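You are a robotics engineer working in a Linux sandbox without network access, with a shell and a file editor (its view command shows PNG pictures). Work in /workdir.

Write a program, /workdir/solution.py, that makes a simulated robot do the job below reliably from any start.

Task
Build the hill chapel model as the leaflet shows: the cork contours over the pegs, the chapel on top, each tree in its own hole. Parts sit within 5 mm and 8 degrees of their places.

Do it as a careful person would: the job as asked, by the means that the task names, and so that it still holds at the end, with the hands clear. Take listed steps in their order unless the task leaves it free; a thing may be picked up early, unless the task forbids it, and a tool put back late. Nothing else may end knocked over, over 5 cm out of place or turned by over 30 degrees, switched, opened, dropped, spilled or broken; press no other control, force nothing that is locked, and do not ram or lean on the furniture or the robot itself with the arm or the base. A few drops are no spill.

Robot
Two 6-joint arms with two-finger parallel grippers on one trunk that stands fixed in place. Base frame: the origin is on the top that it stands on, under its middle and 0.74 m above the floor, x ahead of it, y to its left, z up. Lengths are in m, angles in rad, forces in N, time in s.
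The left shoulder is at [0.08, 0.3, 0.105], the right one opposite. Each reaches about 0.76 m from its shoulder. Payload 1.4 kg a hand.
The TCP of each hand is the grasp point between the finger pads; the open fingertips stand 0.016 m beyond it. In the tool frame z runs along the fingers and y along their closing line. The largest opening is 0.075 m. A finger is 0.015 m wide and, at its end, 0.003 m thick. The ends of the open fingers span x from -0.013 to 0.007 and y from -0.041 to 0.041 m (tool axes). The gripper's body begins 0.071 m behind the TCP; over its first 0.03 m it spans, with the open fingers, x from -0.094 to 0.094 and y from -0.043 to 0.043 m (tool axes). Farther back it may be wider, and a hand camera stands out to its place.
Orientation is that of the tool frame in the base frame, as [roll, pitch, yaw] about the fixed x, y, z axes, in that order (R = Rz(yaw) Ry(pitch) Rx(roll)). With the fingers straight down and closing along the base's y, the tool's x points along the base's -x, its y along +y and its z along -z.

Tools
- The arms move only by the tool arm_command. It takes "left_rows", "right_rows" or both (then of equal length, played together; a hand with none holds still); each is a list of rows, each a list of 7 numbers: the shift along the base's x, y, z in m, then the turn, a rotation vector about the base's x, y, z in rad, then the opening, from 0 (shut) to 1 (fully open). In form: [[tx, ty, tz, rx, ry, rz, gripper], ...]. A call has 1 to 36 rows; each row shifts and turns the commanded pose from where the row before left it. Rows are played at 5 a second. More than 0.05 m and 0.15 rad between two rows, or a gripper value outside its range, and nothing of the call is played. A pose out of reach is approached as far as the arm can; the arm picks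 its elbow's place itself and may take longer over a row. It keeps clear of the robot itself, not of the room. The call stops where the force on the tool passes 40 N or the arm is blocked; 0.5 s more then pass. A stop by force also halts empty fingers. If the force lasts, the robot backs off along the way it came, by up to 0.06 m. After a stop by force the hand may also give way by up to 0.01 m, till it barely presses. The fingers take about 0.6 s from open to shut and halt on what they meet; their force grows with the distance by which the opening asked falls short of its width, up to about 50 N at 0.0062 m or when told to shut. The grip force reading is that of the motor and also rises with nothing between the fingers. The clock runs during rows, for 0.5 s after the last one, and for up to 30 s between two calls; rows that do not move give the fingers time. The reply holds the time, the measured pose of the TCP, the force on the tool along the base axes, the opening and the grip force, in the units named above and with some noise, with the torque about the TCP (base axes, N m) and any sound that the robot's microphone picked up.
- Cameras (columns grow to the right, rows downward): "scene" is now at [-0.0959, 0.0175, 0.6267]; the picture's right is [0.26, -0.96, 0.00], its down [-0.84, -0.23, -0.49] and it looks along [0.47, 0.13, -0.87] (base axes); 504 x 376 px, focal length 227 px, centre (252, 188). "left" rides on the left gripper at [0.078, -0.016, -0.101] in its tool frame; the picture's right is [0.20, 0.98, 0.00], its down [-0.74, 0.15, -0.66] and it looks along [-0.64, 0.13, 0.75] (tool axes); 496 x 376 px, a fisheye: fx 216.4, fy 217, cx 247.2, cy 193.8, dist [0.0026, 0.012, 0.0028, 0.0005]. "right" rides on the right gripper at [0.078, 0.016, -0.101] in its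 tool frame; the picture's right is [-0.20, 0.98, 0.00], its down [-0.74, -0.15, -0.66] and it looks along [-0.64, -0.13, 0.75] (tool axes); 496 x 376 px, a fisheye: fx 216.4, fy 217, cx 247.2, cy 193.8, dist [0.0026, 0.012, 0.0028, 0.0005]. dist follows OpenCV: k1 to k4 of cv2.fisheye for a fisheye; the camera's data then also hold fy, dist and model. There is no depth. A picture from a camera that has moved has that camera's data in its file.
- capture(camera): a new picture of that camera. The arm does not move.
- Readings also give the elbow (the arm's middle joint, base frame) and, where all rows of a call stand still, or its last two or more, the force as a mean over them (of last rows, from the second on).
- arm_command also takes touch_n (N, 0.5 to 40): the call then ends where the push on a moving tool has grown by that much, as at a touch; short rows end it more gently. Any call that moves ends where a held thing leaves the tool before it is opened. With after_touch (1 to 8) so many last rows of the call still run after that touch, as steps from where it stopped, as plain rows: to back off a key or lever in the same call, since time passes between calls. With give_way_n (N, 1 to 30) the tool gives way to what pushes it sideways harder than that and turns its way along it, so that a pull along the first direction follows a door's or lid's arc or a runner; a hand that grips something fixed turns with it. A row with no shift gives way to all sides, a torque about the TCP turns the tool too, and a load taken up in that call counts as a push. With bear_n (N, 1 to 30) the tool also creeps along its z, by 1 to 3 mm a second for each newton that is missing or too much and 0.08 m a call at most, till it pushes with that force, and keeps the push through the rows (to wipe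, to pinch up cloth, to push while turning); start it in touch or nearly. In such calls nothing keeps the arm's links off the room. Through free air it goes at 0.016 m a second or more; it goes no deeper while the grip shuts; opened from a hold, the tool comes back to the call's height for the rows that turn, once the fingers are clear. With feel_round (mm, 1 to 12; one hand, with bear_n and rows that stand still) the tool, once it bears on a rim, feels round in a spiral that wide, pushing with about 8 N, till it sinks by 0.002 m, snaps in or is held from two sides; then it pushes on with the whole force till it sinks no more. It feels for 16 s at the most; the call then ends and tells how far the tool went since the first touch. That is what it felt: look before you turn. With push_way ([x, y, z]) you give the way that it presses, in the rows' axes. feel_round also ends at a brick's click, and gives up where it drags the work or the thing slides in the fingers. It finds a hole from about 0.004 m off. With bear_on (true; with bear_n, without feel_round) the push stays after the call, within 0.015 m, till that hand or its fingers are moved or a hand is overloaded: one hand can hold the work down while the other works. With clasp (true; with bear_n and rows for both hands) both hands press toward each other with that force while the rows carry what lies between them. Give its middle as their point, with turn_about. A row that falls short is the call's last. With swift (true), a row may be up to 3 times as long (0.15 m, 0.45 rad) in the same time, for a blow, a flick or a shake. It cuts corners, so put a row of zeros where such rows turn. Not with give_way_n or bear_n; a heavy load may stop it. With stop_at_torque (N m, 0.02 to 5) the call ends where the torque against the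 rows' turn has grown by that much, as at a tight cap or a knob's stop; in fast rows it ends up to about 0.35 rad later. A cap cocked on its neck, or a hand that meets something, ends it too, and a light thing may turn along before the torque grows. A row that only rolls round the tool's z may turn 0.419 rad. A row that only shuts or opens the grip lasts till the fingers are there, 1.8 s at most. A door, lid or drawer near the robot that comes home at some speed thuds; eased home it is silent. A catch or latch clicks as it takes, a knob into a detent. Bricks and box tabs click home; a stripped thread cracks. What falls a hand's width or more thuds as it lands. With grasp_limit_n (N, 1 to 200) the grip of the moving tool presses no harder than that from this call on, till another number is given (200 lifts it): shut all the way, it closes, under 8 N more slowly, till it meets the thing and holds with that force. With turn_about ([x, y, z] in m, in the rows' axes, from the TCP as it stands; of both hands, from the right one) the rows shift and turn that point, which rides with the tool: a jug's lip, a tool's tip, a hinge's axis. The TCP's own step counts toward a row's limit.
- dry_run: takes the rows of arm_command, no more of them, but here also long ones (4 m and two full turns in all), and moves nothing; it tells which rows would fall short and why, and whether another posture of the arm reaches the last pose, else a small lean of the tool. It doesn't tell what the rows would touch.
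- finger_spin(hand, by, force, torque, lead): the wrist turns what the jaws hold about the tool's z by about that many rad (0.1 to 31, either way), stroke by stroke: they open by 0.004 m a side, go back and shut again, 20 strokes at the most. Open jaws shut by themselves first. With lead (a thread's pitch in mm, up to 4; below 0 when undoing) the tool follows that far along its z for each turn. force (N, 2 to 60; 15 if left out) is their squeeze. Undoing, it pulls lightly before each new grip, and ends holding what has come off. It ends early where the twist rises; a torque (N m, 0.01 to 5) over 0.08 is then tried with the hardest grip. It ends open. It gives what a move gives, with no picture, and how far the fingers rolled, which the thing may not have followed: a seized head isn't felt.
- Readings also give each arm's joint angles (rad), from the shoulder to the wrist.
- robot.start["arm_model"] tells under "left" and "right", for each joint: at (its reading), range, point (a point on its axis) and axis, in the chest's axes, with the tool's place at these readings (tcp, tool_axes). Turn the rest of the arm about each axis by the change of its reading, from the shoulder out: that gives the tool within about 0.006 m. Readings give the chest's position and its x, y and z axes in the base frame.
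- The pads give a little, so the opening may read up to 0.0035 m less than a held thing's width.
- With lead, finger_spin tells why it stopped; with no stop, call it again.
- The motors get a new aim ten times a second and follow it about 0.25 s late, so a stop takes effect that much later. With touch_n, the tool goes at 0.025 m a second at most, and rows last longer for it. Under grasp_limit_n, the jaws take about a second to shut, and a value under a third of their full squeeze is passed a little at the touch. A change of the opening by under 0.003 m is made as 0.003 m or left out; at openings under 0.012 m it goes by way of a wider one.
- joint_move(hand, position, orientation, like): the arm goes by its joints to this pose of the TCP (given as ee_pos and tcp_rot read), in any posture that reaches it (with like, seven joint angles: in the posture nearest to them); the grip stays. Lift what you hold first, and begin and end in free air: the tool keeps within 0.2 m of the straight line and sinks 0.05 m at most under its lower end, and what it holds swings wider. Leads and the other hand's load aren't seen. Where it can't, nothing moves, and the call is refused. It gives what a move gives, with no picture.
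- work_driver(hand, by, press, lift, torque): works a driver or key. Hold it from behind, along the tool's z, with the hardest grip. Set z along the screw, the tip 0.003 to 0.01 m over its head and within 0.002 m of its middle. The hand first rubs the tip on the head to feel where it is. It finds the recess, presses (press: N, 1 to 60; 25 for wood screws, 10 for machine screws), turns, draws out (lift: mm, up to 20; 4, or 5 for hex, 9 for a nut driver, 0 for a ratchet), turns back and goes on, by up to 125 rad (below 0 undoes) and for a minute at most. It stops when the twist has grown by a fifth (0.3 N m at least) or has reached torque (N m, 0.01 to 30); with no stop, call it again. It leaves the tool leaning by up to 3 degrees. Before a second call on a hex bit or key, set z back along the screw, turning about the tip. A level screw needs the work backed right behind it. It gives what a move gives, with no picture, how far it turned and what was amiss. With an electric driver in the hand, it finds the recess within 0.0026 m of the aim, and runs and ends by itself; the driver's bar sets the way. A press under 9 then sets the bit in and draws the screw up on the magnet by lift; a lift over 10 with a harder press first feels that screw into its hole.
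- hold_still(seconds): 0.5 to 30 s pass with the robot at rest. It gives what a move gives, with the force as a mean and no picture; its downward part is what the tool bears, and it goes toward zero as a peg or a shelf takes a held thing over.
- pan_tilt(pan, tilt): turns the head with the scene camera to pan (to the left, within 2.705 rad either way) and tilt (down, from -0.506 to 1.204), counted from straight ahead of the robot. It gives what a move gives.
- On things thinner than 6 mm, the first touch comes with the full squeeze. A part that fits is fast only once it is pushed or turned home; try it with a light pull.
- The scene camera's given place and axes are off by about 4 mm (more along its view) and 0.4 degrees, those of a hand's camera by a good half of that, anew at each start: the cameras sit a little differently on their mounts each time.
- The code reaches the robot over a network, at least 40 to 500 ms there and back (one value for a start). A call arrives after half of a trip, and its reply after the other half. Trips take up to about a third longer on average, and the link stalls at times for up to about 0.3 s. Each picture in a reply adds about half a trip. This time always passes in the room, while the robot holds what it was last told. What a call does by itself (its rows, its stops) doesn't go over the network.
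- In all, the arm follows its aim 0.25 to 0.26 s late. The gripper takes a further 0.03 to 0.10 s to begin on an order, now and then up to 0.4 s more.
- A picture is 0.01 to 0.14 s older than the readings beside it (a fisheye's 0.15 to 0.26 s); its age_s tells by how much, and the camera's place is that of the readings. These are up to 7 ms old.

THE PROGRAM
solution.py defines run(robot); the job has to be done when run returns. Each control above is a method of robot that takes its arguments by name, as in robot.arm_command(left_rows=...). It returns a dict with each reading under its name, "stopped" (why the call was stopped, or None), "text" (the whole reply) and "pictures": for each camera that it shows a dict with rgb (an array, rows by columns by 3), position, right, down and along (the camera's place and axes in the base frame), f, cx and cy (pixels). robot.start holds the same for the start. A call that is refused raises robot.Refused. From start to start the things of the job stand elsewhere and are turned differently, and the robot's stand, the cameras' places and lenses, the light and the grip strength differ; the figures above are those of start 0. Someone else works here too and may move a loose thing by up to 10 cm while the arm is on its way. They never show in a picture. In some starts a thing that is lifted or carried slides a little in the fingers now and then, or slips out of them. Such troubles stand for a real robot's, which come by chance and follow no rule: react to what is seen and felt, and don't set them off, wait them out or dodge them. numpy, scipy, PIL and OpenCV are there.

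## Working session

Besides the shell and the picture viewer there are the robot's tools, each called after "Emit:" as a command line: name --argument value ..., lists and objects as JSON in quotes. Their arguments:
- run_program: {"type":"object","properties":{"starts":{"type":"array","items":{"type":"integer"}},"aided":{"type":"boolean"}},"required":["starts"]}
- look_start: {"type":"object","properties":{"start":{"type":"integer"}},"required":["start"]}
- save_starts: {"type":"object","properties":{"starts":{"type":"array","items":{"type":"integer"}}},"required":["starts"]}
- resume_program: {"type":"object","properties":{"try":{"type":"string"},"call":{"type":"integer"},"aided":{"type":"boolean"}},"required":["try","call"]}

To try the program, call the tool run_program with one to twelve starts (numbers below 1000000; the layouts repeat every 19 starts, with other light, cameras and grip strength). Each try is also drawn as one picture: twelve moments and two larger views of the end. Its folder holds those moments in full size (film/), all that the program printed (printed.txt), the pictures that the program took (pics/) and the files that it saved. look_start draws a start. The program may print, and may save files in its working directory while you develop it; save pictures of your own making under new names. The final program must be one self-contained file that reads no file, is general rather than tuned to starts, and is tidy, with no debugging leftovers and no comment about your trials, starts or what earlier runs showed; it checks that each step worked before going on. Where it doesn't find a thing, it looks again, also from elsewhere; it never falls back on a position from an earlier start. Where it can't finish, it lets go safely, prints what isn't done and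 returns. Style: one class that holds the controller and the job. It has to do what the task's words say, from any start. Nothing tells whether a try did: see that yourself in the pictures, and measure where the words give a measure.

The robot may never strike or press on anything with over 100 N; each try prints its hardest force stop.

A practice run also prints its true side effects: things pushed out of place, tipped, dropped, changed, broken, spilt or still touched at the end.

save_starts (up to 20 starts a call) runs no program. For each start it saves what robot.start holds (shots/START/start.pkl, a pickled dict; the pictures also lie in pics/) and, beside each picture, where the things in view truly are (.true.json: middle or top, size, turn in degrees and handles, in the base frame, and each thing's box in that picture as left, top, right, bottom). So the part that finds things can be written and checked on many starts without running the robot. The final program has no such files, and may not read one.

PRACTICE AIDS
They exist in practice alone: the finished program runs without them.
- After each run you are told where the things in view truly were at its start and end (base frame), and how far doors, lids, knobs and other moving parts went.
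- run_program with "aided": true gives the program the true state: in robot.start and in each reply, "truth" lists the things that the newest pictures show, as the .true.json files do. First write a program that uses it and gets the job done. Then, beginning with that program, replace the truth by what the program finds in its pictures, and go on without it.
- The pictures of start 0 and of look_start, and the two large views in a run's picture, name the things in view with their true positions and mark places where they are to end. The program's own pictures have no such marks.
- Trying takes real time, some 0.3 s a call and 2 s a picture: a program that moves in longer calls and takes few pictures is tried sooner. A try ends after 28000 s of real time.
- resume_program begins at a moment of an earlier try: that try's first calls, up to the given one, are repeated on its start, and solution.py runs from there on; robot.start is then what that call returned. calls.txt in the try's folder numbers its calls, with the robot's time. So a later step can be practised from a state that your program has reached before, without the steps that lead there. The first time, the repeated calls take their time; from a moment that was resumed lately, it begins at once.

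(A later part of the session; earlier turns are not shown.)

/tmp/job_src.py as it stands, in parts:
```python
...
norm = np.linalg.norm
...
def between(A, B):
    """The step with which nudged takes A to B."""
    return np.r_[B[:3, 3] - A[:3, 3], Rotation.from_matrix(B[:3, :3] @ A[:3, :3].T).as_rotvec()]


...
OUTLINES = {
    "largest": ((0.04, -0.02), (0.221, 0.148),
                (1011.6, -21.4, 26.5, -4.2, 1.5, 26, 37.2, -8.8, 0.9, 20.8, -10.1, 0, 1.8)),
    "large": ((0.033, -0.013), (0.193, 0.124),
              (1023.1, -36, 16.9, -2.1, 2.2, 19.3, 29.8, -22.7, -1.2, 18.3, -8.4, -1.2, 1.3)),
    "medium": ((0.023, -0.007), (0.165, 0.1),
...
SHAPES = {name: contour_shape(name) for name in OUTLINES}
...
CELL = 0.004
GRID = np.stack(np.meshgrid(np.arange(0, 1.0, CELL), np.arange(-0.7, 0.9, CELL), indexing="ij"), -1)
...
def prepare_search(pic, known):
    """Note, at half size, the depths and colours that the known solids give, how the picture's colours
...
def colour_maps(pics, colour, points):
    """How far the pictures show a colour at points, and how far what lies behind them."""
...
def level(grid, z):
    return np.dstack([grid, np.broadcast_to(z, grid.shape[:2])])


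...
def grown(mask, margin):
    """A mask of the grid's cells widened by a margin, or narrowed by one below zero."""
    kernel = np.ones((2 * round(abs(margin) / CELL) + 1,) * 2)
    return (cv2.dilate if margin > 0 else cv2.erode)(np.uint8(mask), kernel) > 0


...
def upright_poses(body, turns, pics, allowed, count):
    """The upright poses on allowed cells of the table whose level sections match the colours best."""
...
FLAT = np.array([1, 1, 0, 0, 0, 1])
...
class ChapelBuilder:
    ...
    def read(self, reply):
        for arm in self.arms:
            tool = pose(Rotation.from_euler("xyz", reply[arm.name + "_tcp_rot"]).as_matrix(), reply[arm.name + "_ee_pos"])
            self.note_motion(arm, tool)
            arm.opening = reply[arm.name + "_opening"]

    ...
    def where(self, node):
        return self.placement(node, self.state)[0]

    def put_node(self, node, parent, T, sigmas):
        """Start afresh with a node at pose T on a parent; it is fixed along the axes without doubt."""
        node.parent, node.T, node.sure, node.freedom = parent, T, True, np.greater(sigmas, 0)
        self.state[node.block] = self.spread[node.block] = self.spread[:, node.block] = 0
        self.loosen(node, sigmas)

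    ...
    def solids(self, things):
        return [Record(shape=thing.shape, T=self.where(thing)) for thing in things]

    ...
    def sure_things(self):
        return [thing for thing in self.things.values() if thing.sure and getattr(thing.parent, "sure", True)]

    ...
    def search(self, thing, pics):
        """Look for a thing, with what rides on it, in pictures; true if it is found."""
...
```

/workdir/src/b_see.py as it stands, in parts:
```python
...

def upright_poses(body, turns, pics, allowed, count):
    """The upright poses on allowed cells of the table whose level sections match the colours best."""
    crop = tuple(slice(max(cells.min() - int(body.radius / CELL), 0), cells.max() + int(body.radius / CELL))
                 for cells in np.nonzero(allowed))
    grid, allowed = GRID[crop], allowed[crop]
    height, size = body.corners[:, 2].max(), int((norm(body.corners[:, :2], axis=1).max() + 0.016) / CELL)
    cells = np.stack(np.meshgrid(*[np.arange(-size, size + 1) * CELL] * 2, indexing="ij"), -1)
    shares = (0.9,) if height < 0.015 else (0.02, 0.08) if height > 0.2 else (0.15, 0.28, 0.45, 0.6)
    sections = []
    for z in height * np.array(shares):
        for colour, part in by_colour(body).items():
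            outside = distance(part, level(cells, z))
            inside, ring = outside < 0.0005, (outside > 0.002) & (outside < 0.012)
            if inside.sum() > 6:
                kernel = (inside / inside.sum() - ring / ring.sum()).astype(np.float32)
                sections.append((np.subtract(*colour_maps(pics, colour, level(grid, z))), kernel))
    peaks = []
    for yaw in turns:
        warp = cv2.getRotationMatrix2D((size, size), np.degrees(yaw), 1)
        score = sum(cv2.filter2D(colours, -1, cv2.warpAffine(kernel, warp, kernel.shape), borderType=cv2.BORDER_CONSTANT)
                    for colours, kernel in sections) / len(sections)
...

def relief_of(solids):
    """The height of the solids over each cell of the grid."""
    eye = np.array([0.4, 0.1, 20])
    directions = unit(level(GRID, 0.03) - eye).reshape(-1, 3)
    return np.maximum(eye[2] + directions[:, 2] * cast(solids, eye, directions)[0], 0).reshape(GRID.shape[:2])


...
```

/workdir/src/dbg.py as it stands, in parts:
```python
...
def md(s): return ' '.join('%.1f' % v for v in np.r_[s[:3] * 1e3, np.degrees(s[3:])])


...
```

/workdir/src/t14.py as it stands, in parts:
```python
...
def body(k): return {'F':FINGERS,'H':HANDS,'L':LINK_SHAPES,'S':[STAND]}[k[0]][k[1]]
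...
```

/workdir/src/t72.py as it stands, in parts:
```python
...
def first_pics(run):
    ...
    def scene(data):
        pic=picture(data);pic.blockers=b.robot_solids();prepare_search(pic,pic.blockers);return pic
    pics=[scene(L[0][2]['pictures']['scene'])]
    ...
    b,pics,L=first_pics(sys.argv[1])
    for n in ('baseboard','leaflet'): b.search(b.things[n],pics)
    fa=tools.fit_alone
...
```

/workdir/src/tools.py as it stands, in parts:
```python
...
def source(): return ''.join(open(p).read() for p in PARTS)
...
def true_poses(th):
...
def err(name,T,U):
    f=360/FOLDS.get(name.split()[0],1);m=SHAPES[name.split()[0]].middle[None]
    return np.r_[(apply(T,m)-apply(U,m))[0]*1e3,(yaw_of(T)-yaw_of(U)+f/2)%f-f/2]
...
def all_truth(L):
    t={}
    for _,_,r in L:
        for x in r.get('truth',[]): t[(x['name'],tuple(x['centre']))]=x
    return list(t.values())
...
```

```bash
cd /workdir/src; export OMP_NUM_THREADS=1; cat > t73.py <<'E'
from t72 import *
b,pics,L=first_pics('027_start172')
for n in ('baseboard','leaflet'): b.search(b.things[n],pics)
others=b.solids(b.sure_things())
print([t.name for t in b.sure_things()], b.where(b.things['leaflet'])[:3,3],b.where(b.board)[:3,3])
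pics = [Record(**{**vars(pic), "blockers": pic.blockers + others}) for pic in pics]
for pic in pics: prepare_search(pic, pic.blockers)
m=np.subtract(*colour_maps(pics,'cork',level(GRID,0.009)))
im=np.uint8(np.clip(m*127+128,0,255));im=cv2.cvtColor(im,cv2.COLOR_GRAY2BGR)
im[b.table&~grown(b.table,-.004)]=(0,0,255)
cv2.imwrite('/workdir/v/c52.png',cv2.resize(im[::-1,::-1],None,fx=3,fy=3))
for T in upright_poses(SHAPES['largest'],np.arange(0,6.28,np.pi/18),pics,grown(b.table,.08),20): print(md(between(np.eye(4),T)))
E
python3 t73.py
```

```text
['baseboard', 'leaflet'] [0.5755 0.2464 0.    ] [ 0.4469 -0.06    0.    ]
192.0 0.0 0.0 0.0 0.0 -10.0
256.0 -44.0 0.0 0.0 0.0 170.0
152.0 -148.0 0.0 0.0 0.0 -20.0
200.0 16.0 0.0 0.0 0.0 -40.0
240.0 -68.0 0.0 0.0 0.0 140.0
188.0 -12.0 0.0 0.0 0.0 20.0
264.0 -32.0 0.0 -0.0 -0.0 -160.0
172.0 -172.0 0.0 0.0 0.0 10.0
844.0 -84.0 0.0 -0.0 -0.0 -160.0
244.0 -204.0 0.0 0.0 0.0 180.0
736.0 -40.0 0.0 0.0 0.0 -30.0
240.0 -252.0 0.0 0.0 0.0 150.0
800.0 -292.0 0.0 0.0 0.0 150.0
760.0 -68.0 0.0 0.0 0.0 10.0
784.0 -108.0 0.0 0.0 0.0 150.0
744.0 -28.0 0.0 0.0 0.0 -60.0
224.0 -280.0 0.0 0.0 0.0 110.0
856.0 -56.0 0.0 -0.0 -0.0 -130.0
800.0 -272.0 0.0 0.0 0.0 180.0
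172.0 -188.0 0.0 0.0 0.0 40.0
```

View /workdir/v/c52.png

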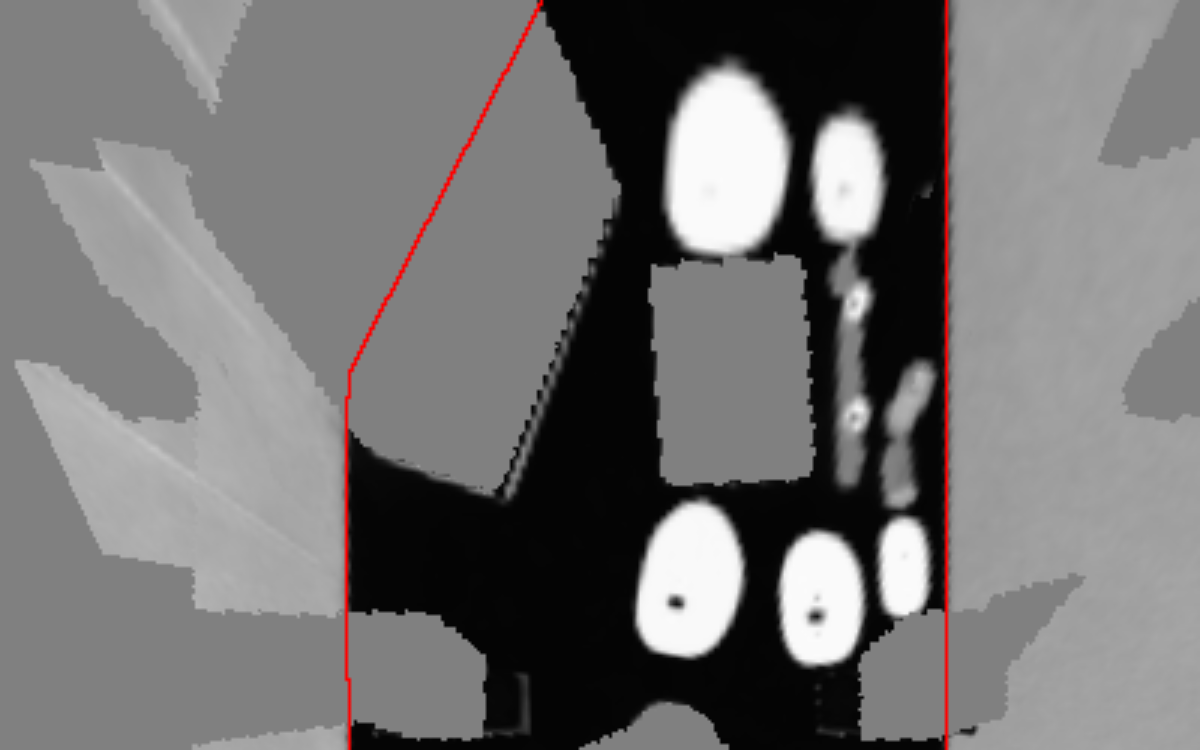

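```bash
cd /workdir/src; export OMP_NUM_THREADS=1; cat > t74.py <<'E'
from t72 import *
import tools,re
src=source()
a=src.index('def upright_poses');z=src.index('def relief_of')
base=src[a:z]
V={'old':base,
   'r20':base.replace('outside < 0.012','outside < 0.02').replace('+ 0.016) / CELL','+ 0.024) / CELL'),
   'r24':base.replace('outside < 0.012','outside < 0.024').replace('+ 0.016) / CELL','+ 0.028) / CELL'),
   'r.2':base.replace('outside < 0.012','outside < max(0.012, 0.2*body.radius)').replace('+ 0.016) / CELL','*1.2 + 0.016) / CELL'),
   }
F={}
for k,v in V.items():
    g=dict(vars(tools));exec(v,g);F[k]=g['upright_poses']
runs=sorted(os.path.basename(d) for d in glob.glob('/workdir/runs/02[3-7]_*'))[int(sys.argv[1])::2]
for run in runs:
    b,pics0,L=first_pics(run)
    P=true_poses(all_truth(L))
    out={k:[] for k in V}
    for n in ('baseboard','leaflet',*OUTLINES):
        if n not in P: continue
        others=b.solids(b.sure_things())
        if n!='leaflet':
            pics = [Record(**{**vars(pic), "blockers": pic.blockers + others}) for pic in pics0]
            for pic in pics: prepare_search(pic, pic.blockers)
            for k in V:
                C=F[k](SHAPES[n],np.arange(0,6.28,np.pi/18),pics,grown(b.table,.08),16)
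                r=[i for i,T in enumerate(C) if norm(err(n,T,P[n])[:2])<25 and (abs(err(n,T,P[n])[3])+15)%180<30]
                out[k].append(r[0] if r else 99)
            b.put_node(b.things[n],None,P[n],FLAT*.002)
        else: b.search(b.things[n],pics0)
    print(run,' | '.join(k+' '+' '.join('%2d'%x for x in v) for k,v in out.items()),flush=True)
E
(python3 t74.py 0 > /tmp/o0 2>&1 & python3 t74.py 1 > /tmp/o1 2>&1; wait); sort /tmp/o0 /tmp/o1
```

```text
023_start100 old  2  4  1  0  2  0 | r20  1  1  0  0  0  0 | r24  0  1  0  0  0  0 | r.2  0  1  0  0  2  0
023_start101 old  2  9  1  2  2  0 | r20  0  4  0  0  0  0 | r24  0  2  0  0  0  0 | r.2  0  3  0  0  2  0
023_start102 old  2  3  1  0  2  0 | r20  0  2  0  0  0  0 | r24  0  0  0  0  0  0 | r.2  0  1  0  0  2  0
023_start103 old  0  4  0  0  2  0 | r20  0  2  0  0  0  0 | r24  0  1  0  0  0  0 | r.2  0  1  0  0  2  0
023_start104 old  0  2  0  0  2  0 | r20  0  1  0  0  0  0 | r24  0  0  0  0  0  0 | r.2  0  0  0  0  2  0
023_start105 old  1  4  1  2  2  0 | r20  0  2  0  0  0  0 | r24  0  0  0  0  0  0 | r.2  0  1  0  0  0  0
023_start106 old  0  4  1  0  3  0 | r20  0  1  0  0  1  0 | r24  0  0  0  0  0  0 | r.2  0  0  0  0  2  0
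023_start107 old  2  6  2  2  2  0 | r20  0  4  0  0  0  0 | r24  0  2  0  0  0  0 | r.2  0  2  0  0  2  0
023_start108 old  0  2  0  0 99  0 | r20  0  0  0  0 99  0 | r24  0  0  0  0 99  0 | r.2  0  0  0  0 99  0
023_start109 old  0  4  0  0  0  0 | r20  0  2  0  0  0  0 | r24  0  0  0  0  0  0 | r.2  0  1  0  0  0  0
023_start110 old  2  6  0  0  2  0 | r20  0  1  0  0  0  0 | r24  0  1  0  0  0  0 | r.2  0  1  0  0  2  0
023_start111 old  1  2  0  0  2  0 | r20  0  1  0  0  0  0 | r24  0  1  0  0  0  0 | r.2  0  1  0  0  2  0
024_start112 old  2  7  1  0  2  0 | r20  0  2  0  0  0  0 | r24  0  1  0  0  0  0 | r.2  0  1  0  0  2  0
024_start113 old  2  9  0  0  2  0 | r20  1  4  0  0  0  0 | r24  0  3  0  0  0  0 | r.2  0  3  0  0  0  0
024_start114 old  0  2  1  0  2  0 | r20  0  2  0  0  2  0 | r24  0  2  0  0  0  0 | r.2  0  2  0  0  2  0
024_start115 old  0  4  1  0  2  0 | r20  0  2  0  0  0  0 | r24  0  2  0  0  0  0 | r.2  0  2  0  0  0  0
024_start116 old  1  5  1  0  2  0 | r20  0  2  0  0  2  0 | r24  0  0  0  0  0  0 | r.2  0  0  0  0  2  0
024_start117 old  2  9  3  2 99  0 | r20  2  4  0  0  2  0 | r24  2  3  0  0  0  0 | r.2  0  4  0  0 99  0
024_start118 old  2  2  0  0  2  0 | r20  0  1  0  0  0  0 | r24  0  0  0  0  0  0 | r.2  0  0  0  0  0  0
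024_start119 old  2  4  0  0  2  0 | r20  1  1  0  0  0  0 | r24  0  0  0  0  0  0 | r.2  0  1  0  0  2  0
024_start120 old  2 12  2  1  2  0 | r20  0  4  0  0  0  0 | r24  0  2  0  0  0  0 | r.2  0  2  0  0  2  0
024_start121 old  1  3  0  0  1  0 | r20  0  1  0  0  0  0 | r24  0  0  0  0  0  0 | r.2  0  0  0  0  0  0
024_start122 old  0  3  2  0  2  0 | r20  0  3  0  0  0  0 | r24  0  2  0  0  0  0 | r.2  0  2  0  0  2  0
024_start99 old  2  9  1  1  2  0 | r20  1  3  0  0  0  0 | r24  0  2  0  0  0  0 | r.2  0  2  0  0  2  0
025_start115 old  0  4  1  0  2  0 | r20  0  2  0  0  0  0 | r24  0  2  0  0  0  0 | r.2  0  2  0  0  0  0
025_start123 old  1  8  1  0  2  0 | r20  0  2  0  0  0  0 | r24  0  2  0  0  0  0 | r.2  0  2  0  0  2  0
025_start124 old  1  3  0  0  2  0 | r20  0  1  0  0  0  0 | r24  0  0  0  0  0  0 | r.2  0  0  0  0  0  0
025_start125 old  0  2  0  0  2  0 | r20  0  0  0  0  0  0 | r24  0  0  0  0  0  0 | r.2  0  0  0  0  2  0
025_start126 old  1  8  2  2  2  0 | r20  0  5  0  0  2  0 | r24  0  4  0  0  0  0 | r.2  0  4  0  0  2  0
025_start127 old  1  2  0  0  1  0 | r20  0  0  0  0  0  0 | r24  0  0  0  0  0  0 | r.2  0  0  0  0  0  0
025_start128 old  2  7  1  0  0  0 | r20  0  2  0  0  0  0 | r24  0  2  0  0  0  0 | r.2  0  2  0  0  0  0
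025_start129 old  2  7  0  1  2  0 | r20  0  2  0  0  0  0 | r24  0  1  0  0  0  0 | r.2  0  1  0  0  2  0
025_start130 old  1  4  2  2  2  0 | r20  1  1  0  0  2  0 | r24  0  0  0  0  0  0 | r.2  0  1  0  0  2  0
025_start131 old  0  2  0  0  0  0 | r20  0  0  0  0  0  0 | r24  0  0  0  0  0  0 | r.2  0  0  0  0  0  0
025_start132 old  2  9  0  0  2  0 | r20  0  3  0  0  0  0 | r24  0  2  0  0  0  0 | r.2  0  2  0  0  0  0
025_start134 old  0  9  1  0  2  0 | r20  0  3  0  0  0  0 | r24  0  2  0  0  0  0 | r.2  0  2  0  0  0  0
026_start133 old  1  3  1  0  2  0 | r20  0  2  0  0  0  0 | r24  0  2  0  0  0  0 | r.2  0  2  0  0  2  0
026_start135 old  2  7  2  2  2  0 | r20  0  2  1  0  2  0 | r24  0  0  0  0  0  0 | r.2  0  0  1  1  2  0
026_start136 old  1  3  0  0  2  0 | r20  0  1  0  0  0  0 | r24  0  0  0  0  0  0 | r.2  0  0  0  0  0  0
026_start137 old  1  2  0  0  2  0 | r20  0  0  0  0  0  0 | r24  0  0  0  0  0  0 | r.2  0  0  0  0  0  0
026_start138 old  2  5  1  0  2  0 | r20  1  1  0  0  2  0 | r24  0  1  0  0  0  0 | r.2  0  1  0  0  2  0
026_start139 old  2  6  1  0  2  0 | r20  0  2  0  0  0  0 | r24  0  0  0  0  0  0 | r.2  0  1  0  0  0  0
026_start140 old  2  7  2  2  2  0 | r20  1  3  0  0  0  0 | r24  0  2  0  0  0  0 | r.2  0  2  0  0  2  0
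026_start141 old  0  3  1  1  2  0 | r20  0  3  0  0  0  0 | r24  0  2  0  0  0  0 | r.2  0  2  0  0  2  0
026_start142 old  1  5  0  0  2  0 | r20  0  2  0  0  0  0 | r24  0  1  0  0  0  0 | r.2  0  1  0  0  2  0
026_start143 old  0  2  0  0  0  0 | r20  0  0  0  0  0  0 | r24  0  0  0  0  0  0 | r.2  0  0  0  0  0  0
026_start147 old  1  6  0  0  1  0 | r20  0  2  0  0  0  0 | r24  0  1  0  0  0  0 | r.2  0  2  0  0  0  0
026_start153 old  1 99  1  0  1  0 | r20  0  3  0  0  0  0 | r24  0  2  0  0  0  0 | r.2  0  2  0  0  0  0
027_start144 old  0  4  1  0  3  0 | r20  0  1  0  0  0  0 | r24  0  0  0  0  0  0 | r.2  0  1  0  0  2  0
027_start145 old  1  4  0  0  0  0 | r20  0  1  0  0  0  0 | r24  0  1  0  0  0  0 | r.2  0  1  0  0  0  0
027_start146 old  1  7  2  2  2  0 | r20  0  2  0  0  2  0 | r24  0  2  0  0  0  0 | r.2  0  2  0  0  2  0
027_start148 old  1  3  0  0  2  0 | r20  0  1  0  0  0  0 | r24  0  0  0  0  0  0 | r.2  0  0  0  0  0  0
027_start149 old  1 99  0  0  2  0 | r20  1  2  0  0  2  0 | r24  0  2  0  0  0  0 | r.2  0  2  0  0  2  0
027_start150 old  3  2  0  0  2  0 | r20  0  0  0  0  0  0 | r24  0  0  0  0  0  0 | r.2  0  0  0  0  0  0
027_start151 old  2  9  0  0  2  0 | r20  0  4  0  0  0  0 | r24  0  3  0  0  0  0 | r.2  0  3  0  0  2  0
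027_start152 old  1  6  1  2  2  0 | r20  0  3  0  0  1  0 | r24  0  2  0  0  0  0 | r.2  0  2  0  0  2  0
027_start153 old  1 99  1  0  1  0 | r20  0  3  0  0  0  0 | r24  0  2  0  0  0  0 | r.2  0  2  0  0  0  0
027_start154 old  2  2  0  0  2  0 | r20  0  0  0  0  0  0 | r24  0  0  0  0  0  0 | r.2  0  0  0  0  2  0
027_start166 old  1  7  1  0  0  0 | r20  0  2  0  0  0  0 | r24  0  2  0  0  0  0 | r.2  0  2  0  0  0  0
027_start172 old  1 99  3  2  2  0 | r20  0  9  1  0  0  0 | r24  0  4  0  0  0  0 | r.2  0  7  1  1  2  0
```

```bash
cd /workdir/src; export OMP_NUM_THREADS=1; cp -r /workdir/src /workdir/bak/src10; cat > /tmp/e.py <<'E'
s=open('b_see.py').read()
a='''    height, size = body.corners[:, 2].max(), int((norm(body.corners[:, :2], axis=1).max() + 0.016) / CELL)
    cells = np.stack(np.meshgrid(*[np.arange(-size, size + 1) * CELL] * 2, indexing="ij"), -1)
    shares = (0.9,) if height < 0.015 else (0.02, 0.08) if height > 0.2 else (0.15, 0.28, 0.45, 0.6)
'''
b='''    height = body.corners[:, 2].max()
    shares = (0.9,) if height < 0.015 else (0.02, 0.08) if height > 0.2 else (0.15, 0.28, 0.45, 0.6)
    margin = 0.028 if height < 0.015 else 0.012
    size = int((norm(body.corners[:, :2], axis=1).max() + margin) / CELL) + 1
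    cells = np.stack(np.meshgrid(*[np.arange(-size, size + 1) * CELL] * 2, indexing="ij"), -1)
'''
assert a in s
s=s.replace(a,b).replace('(outside > 0.002) & (outside < 0.012)','(outside > 0.002) & (outside < margin)')
open('b_see.py','w').write(s)
E
python3 /tmp/e.py; cat > t75.py <<'E'
from t72 import *
import tools
fa=tools.fit_alone
runs=sorted(os.path.basename(d) for d in glob.glob('/workdir/runs/02[3-7]_*'))[int(sys.argv[1])::2]
for run in runs:
    b,pics,L=first_pics(run)
    P=true_poses(all_truth(L[:1])); P={**true_poses(all_truth(L)),**P}
    out=[]
    for n in ('baseboard','leaflet',*OUTLINES):
        R=[]
        def spy(body,T,s,pics):
            r=fa(body,T,s,pics);R.append(r);return r
        tools.fit_alone=spy
        ok=b.search(b.things[n],pics)
        if n=='leaflet' or n not in P: continue
        if not ok: out.append(n+' MISSED');continue
        e=err(n,b.where(b.things[n]),P[n])
        good=[r[1]/(r[2]+8) for r in R if norm(err(n,r[0],P[n])[:2])<15 and abs(err(n,r[0],P[n])[3])<10]
        bad=[r[1]/(r[2]+8) for r in R if not(norm(err(n,r[0],P[n])[:2])<15 and abs(err(n,r[0],P[n])[3])<10)]
        out.append('%s%.0f/%.0f %.2f>%.2f'%('!!' if norm(e[:2])>15 or abs(e[3])>8 else '',norm(e[:2]),abs(e[3]),max(good,default=0),max(bad,default=0)))
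    print(run,' | '.join(out),flush=True)
E
(timeout 570 python3 t75.py 0 > /tmp/o0 2>&1 & timeout 570 python3 t75.py 1 > /tmp/o1 2>&1; wait); sort /tmp/o0 /tmp/o1
```

```text
023_start100 5/0 0.93>0.68 | 3/0 0.79>0.40 | 4/0 0.97>0.62 | 6/0 0.94>0.62 | 4/0 0.74>0.62 | 6/0 0.89>0.69
023_start101 5/1 0.94>0.70 | 11/2 0.82>0.64 | 2/0 0.96>0.53 | 5/0 0.92>0.70 | 14/1 0.80>0.79 | 7/2 0.85>0.72
023_start102 5/1 0.94>0.72 | 14/0 0.87>0.44 | 7/0 0.95>0.67 | 6/0 0.93>0.66 | 6/3 0.83>0.75 | 5/0 0.86>0.73
023_start103 4/0 0.96>0.77 | 6/0 0.83>0.44 | 4/0 0.96>0.68 | 3/0 0.93>0.62 | 6/0 0.86>0.77 | 3/1 0.90>0.71
023_start104 4/0 0.94>0.68 | 7/0 0.85>0.53 | 1/0 0.96>0.50 | 4/1 0.92>0.61 | 10/1 0.89>0.79 | 7/0 0.87>0.67
023_start105 7/0 0.95>0.71 | 9/1 0.89>0.53 | 6/0 0.96>0.59 | 6/0 0.90>0.66 | 8/2 0.83>0.77 | 6/0 0.85>0.74
023_start106 2/1 0.95>0.68 | 5/1 0.74>0.41 | 3/1 0.97>0.69 | 2/1 0.94>0.61 | 4/1 0.79>0.63 | 1/1 0.87>0.71
023_start107 9/0 0.96>0.77 | 13/1 0.87>0.47 | 7/0 0.97>0.54 | 9/0 0.93>0.63 | !!16/0 0.00>0.76 | 10/1 0.89>0.74
023_start108 !!15/1 0.00>0.94 | !!19/0 0.00>0.88 | 13/0 0.96>0.68 | 14/0 0.94>0.61 | !!26/0 0.00>0.86 | !!17/1 0.00>0.88
023_start109 7/0 0.94>0.67 | 14/1 0.92>0.47 | 6/1 0.96>0.65 | 6/1 0.95>0.66 | 12/1 0.88>0.69 | 5/3 0.82>0.71
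023_start110 6/0 0.95>0.72 | 7/0 0.87>0.44 | 4/0 0.96>0.65 | 4/0 0.93>0.63 | 5/2 0.84>0.74 | 5/0 0.87>0.75
023_start111 6/0 0.84>0.64 | 8/0 0.91>0.51 | 8/0 0.96>0.53 | 7/0 0.94>0.67 | 6/0 0.78>0.64 | 8/0 0.89>0.73
024_start112 9/0 0.97>0.77 | 10/0 0.85>0.52 | 8/0 0.96>0.54 | 7/0 0.91>0.63 | 10/2 0.87>0.77 | 6/1 0.87>0.73
024_start113 7/0 0.96>0.76 | 9/0 0.90>0.45 | 4/0 0.97>0.47 | 4/0 0.94>0.57 | 10/1 0.87>0.75 | 4/0 0.92>0.70
024_start114 9/0 0.92>0.73 | 10/1 0.85>0.45 | 7/0 0.96>0.56 | 9/0 0.92>0.66 | 10/0 0.81>0.72 | 10/1 0.86>0.74
024_start115 2/1 0.97>0.74 | 6/1 0.93>0.49 | 3/1 0.96>0.51 | 2/0 0.92>0.63 | 7/1 0.91>0.76 | 0/0 0.83>0.76
024_start116 5/0 0.96>0.75 | 6/0 0.86>0.46 | 5/0 0.97>0.58 | 5/0 0.93>0.66 | 4/0 0.78>0.68 | 5/0 0.86>0.72
024_start117 14/1 0.91>0.70 | !!24/3 0.00>0.77 | 9/2 0.94>0.62 | 6/0 0.94>0.67 | !!24/1 0.00>0.83 | 8/0 0.88>0.72
024_start118 4/0 0.96>0.76 | 4/0 0.91>0.48 | 3/0 0.96>0.65 | 4/1 0.94>0.59 | 8/0 0.87>0.74 | 6/0 0.90>0.72
024_start119 1/1 0.95>0.71 | 2/0 0.88>0.48 | 2/0 0.96>0.59 | 3/0 0.93>0.71 | 2/0 0.76>0.66 | 2/0 0.86>0.68
024_start120 6/1 0.95>0.71 | 12/1 0.82>0.65 | 4/0 0.96>0.55 | 6/0 0.92>0.69 | 13/1 0.80>0.79 | 7/1 0.86>0.69
024_start121 8/1 0.95>0.73 | !!16/1 0.00>0.83 | 5/0 0.96>0.69 | 6/0 0.91>0.61 | 14/1 0.81>0.77 | 9/0 0.85>0.70
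024_start122 7/0 0.94>0.74 | 9/0 0.89>0.48 | 6/0 0.96>0.69 | 8/0 0.92>0.66 | 10/1 0.84>0.76 | 9/1 0.86>0.71
024_start99 8/0 0.95>0.73 | 13/0 0.89>0.53 | 5/0 0.96>0.67 | 4/0 0.93>0.62 | 14/0 0.85>0.77 | 4/0 0.89>0.77
025_start115 2/1 0.97>0.74 | 6/1 0.93>0.49 | 3/1 0.96>0.52 | 2/0 0.92>0.63 | 7/1 0.91>0.76 | 0/0 0.83>0.76
025_start123 13/0 0.96>0.70 | !!19/1 0.00>0.89 | 10/1 0.97>0.48 | 10/0 0.94>0.60 | !!16/1 0.00>0.85 | 10/0 0.89>0.67
025_start124 4/0 0.94>0.72 | 8/0 0.88>0.51 | 5/0 0.97>0.62 | 5/0 0.94>0.60 | 6/0 0.87>0.76 | 4/0 0.90>0.74
025_start125 4/0 0.95>0.77 | 11/0 0.88>0.41 | 4/0 0.96>0.59 | 3/0 0.93>0.69 | 11/1 0.73>0.71 | 5/0 0.84>0.71
025_start126 !!17/0 0.00>0.95 | !!27/1 0.00>0.87 | 15/0 0.96>0.53 | !!17/0 0.00>0.90 | !!27/1 0.00>0.85 | !!17/0 0.00>0.85
025_start127 11/0 0.96>0.73 | !!15/1 0.00>0.90 | 11/0 0.96>0.70 | 11/0 0.94>0.62 | !!16/1 0.00>0.85 | 11/1 0.89>0.74
025_start128 4/0 0.94>0.70 | 7/0 0.91>0.48 | 3/0 0.96>0.64 | 3/0 0.95>0.65 | 7/0 0.81>0.57 | 3/1 0.86>0.64
025_start129 9/0 0.95>0.69 | 14/0 0.90>0.46 | 7/1 0.96>0.67 | 6/0 0.93>0.63 | 14/2 0.85>0.75 | 7/1 0.87>0.73
025_start130 7/0 0.87>0.61 | 12/1 0.87>0.46 | 8/0 0.97>0.52 | 6/1 0.92>0.71 | 9/1 0.88>0.79 | 6/1 0.86>0.77
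025_start131 9/0 0.91>0.71 | !!16/1 0.89>0.90 | 7/0 0.97>0.52 | 10/0 0.93>0.57 | !!16/1 0.00>0.84 | 11/0 0.90>0.70
025_start132 6/1 0.95>0.74 | 9/1 0.88>0.47 | 4/1 0.96>0.52 | 4/1 0.93>0.61 | 9/3 0.81>0.67 | 3/0 0.90>0.71
025_start134 10/0 0.95>0.73 | 11/0 0.92>0.49 | 11/0 0.96>0.53 | 10/0 0.92>0.61 | 11/1 0.91>0.76 | 10/1 0.86>0.72
026_start133 5/0 0.89>0.69 | 8/0 0.88>0.48 | 3/0 0.96>0.60 | 2/1 0.93>0.65 | 8/1 0.83>0.74 | 2/1 0.89>0.75
026_start135 6/0 0.96>0.77 | 7/1 0.86>0.43 | 4/0 0.96>0.57 | 7/1 0.92>0.69 | 9/0 0.77>0.67 | 9/1 0.85>0.72
026_start136 3/0 0.95>0.76 | 3/0 0.77>0.46 | 4/0 0.96>0.62 | 5/0 0.94>0.60 | 2/0 0.82>0.66 | 5/0 0.89>0.71
026_start137 3/0 0.97>0.76 | 5/0 0.86>0.42 | 2/0 0.96>0.61 | 2/0 0.93>0.61 | 4/1 0.87>0.79 | 2/0 0.89>0.74
026_start138 2/0 0.94>0.69 | 3/1 0.87>0.49 | 1/0 0.96>0.57 | 2/1 0.92>0.68 | 3/1 0.74>0.70 | 1/0 0.85>0.71
026_start139 8/0 0.97>0.72 | 9/0 0.86>0.46 | 7/0 0.97>0.55 | 8/0 0.93>0.62 | 9/1 0.87>0.78 | 7/0 0.90>0.73
026_start140 6/0 0.95>0.75 | 13/0 0.87>0.47 | 3/1 0.95>0.71 | 3/0 0.93>0.67 | 11/0 0.81>0.70 | 4/0 0.86>0.74
026_start141 7/0 0.97>0.78 | 10/0 0.79>0.42 | 6/0 0.96>0.70 | 5/0 0.93>0.64 | 9/1 0.90>0.69 | 6/0 0.90>0.71
026_start142 5/1 0.94>0.68 | 7/0 0.86>0.49 | 4/1 0.96>0.49 | 5/0 0.93>0.62 | 9/1 0.88>0.71 | 5/0 0.88>0.68
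026_start143 9/0 0.94>0.67 | 10/0 0.87>0.44 | 8/0 0.97>0.56 | 10/0 0.94>0.58 | 13/1 0.91>0.74 | 11/1 0.90>0.72
026_start147 1/0 0.96>0.70 | 2/1 0.93>0.52 | 1/0 0.96>0.65 | 1/1 0.95>0.69 | 2/0 0.88>0.71 | 2/2 0.80>0.69
026_start153 5/1 0.95>0.71 | 8/0 0.93>0.50 | 4/0 0.96>0.48 | 4/0 0.94>0.64 | 7/0 0.91>0.71 | 4/0 0.90>0.68
027_start144 3/0 0.95>0.70 | 10/1 0.87>0.44 | 2/0 0.96>0.70 | 1/0 0.94>0.65 | 9/1 0.74>0.66 | 3/1 0.85>0.70
027_start145 1/0 0.97>0.78 | 1/0 0.91>0.45 | 1/0 0.97>0.48 | 2/1 0.94>0.58 | 0/1 0.88>0.69 | 2/0 0.93>0.70
027_start146 9/0 0.94>0.71 | !!17/0 0.00>0.88 | 6/1 0.96>0.71 | 8/0 0.94>0.69 | !!17/2 0.00>0.88 | 10/1 0.86>0.73
027_start148 3/0 0.96>0.71 | 3/0 0.91>0.43 | 2/1 0.96>0.64 | 3/0 0.94>0.58 | 4/1 0.89>0.69 | 4/1 0.90>0.74
027_start149 13/1 0.90>0.62 | !!19/0 0.00>0.87 | 11/0 0.96>0.52 | 12/0 0.93>0.69 | !!20/0 0.00>0.82 | 11/1 0.88>0.78
027_start150 11/0 0.96>0.77 | !!16/0 0.00>0.91 | 10/0 0.97>0.50 | 11/0 0.93>0.60 | 13/0 0.78>0.60 | 11/0 0.90>0.70
027_start151 9/0 0.95>0.75 | 11/0 0.87>0.48 | 6/0 0.96>0.53 | 6/0 0.93>0.61 | 13/1 0.80>0.68 | 7/0 0.90>0.71
027_start152 7/0 0.92>0.74 | 15/1 0.86>0.47 | 4/0 0.96>0.59 | 5/0 0.92>0.63 | 14/0 0.84>0.73 | 5/0 0.87>0.76
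027_start153 5/1 0.95>0.71 | 8/0 0.93>0.50 | 4/0 0.96>0.48 | 4/0 0.94>0.64 | 7/0 0.91>0.71 | 4/0 0.90>0.68
027_start154 4/1 0.97>0.76 | 2/0 0.89>0.44 | 5/0 0.97>0.60 | 5/0 0.94>0.66 | 5/0 0.90>0.81 | 6/0 0.88>0.72
027_start166 3/0 0.96>0.75 | 4/1 0.93>0.47 | 3/0 0.96>0.70 | 4/0 0.93>0.68 | 3/1 0.88>0.72 | 4/1 0.83>0.62
027_start172 13/0 0.93>0.73 | !!25/0 0.00>0.92 | 10/0 0.96>0.51 | 9/1 0.92>0.67 | !!22/0 0.00>0.89 | 9/0 0.85>0.72
```

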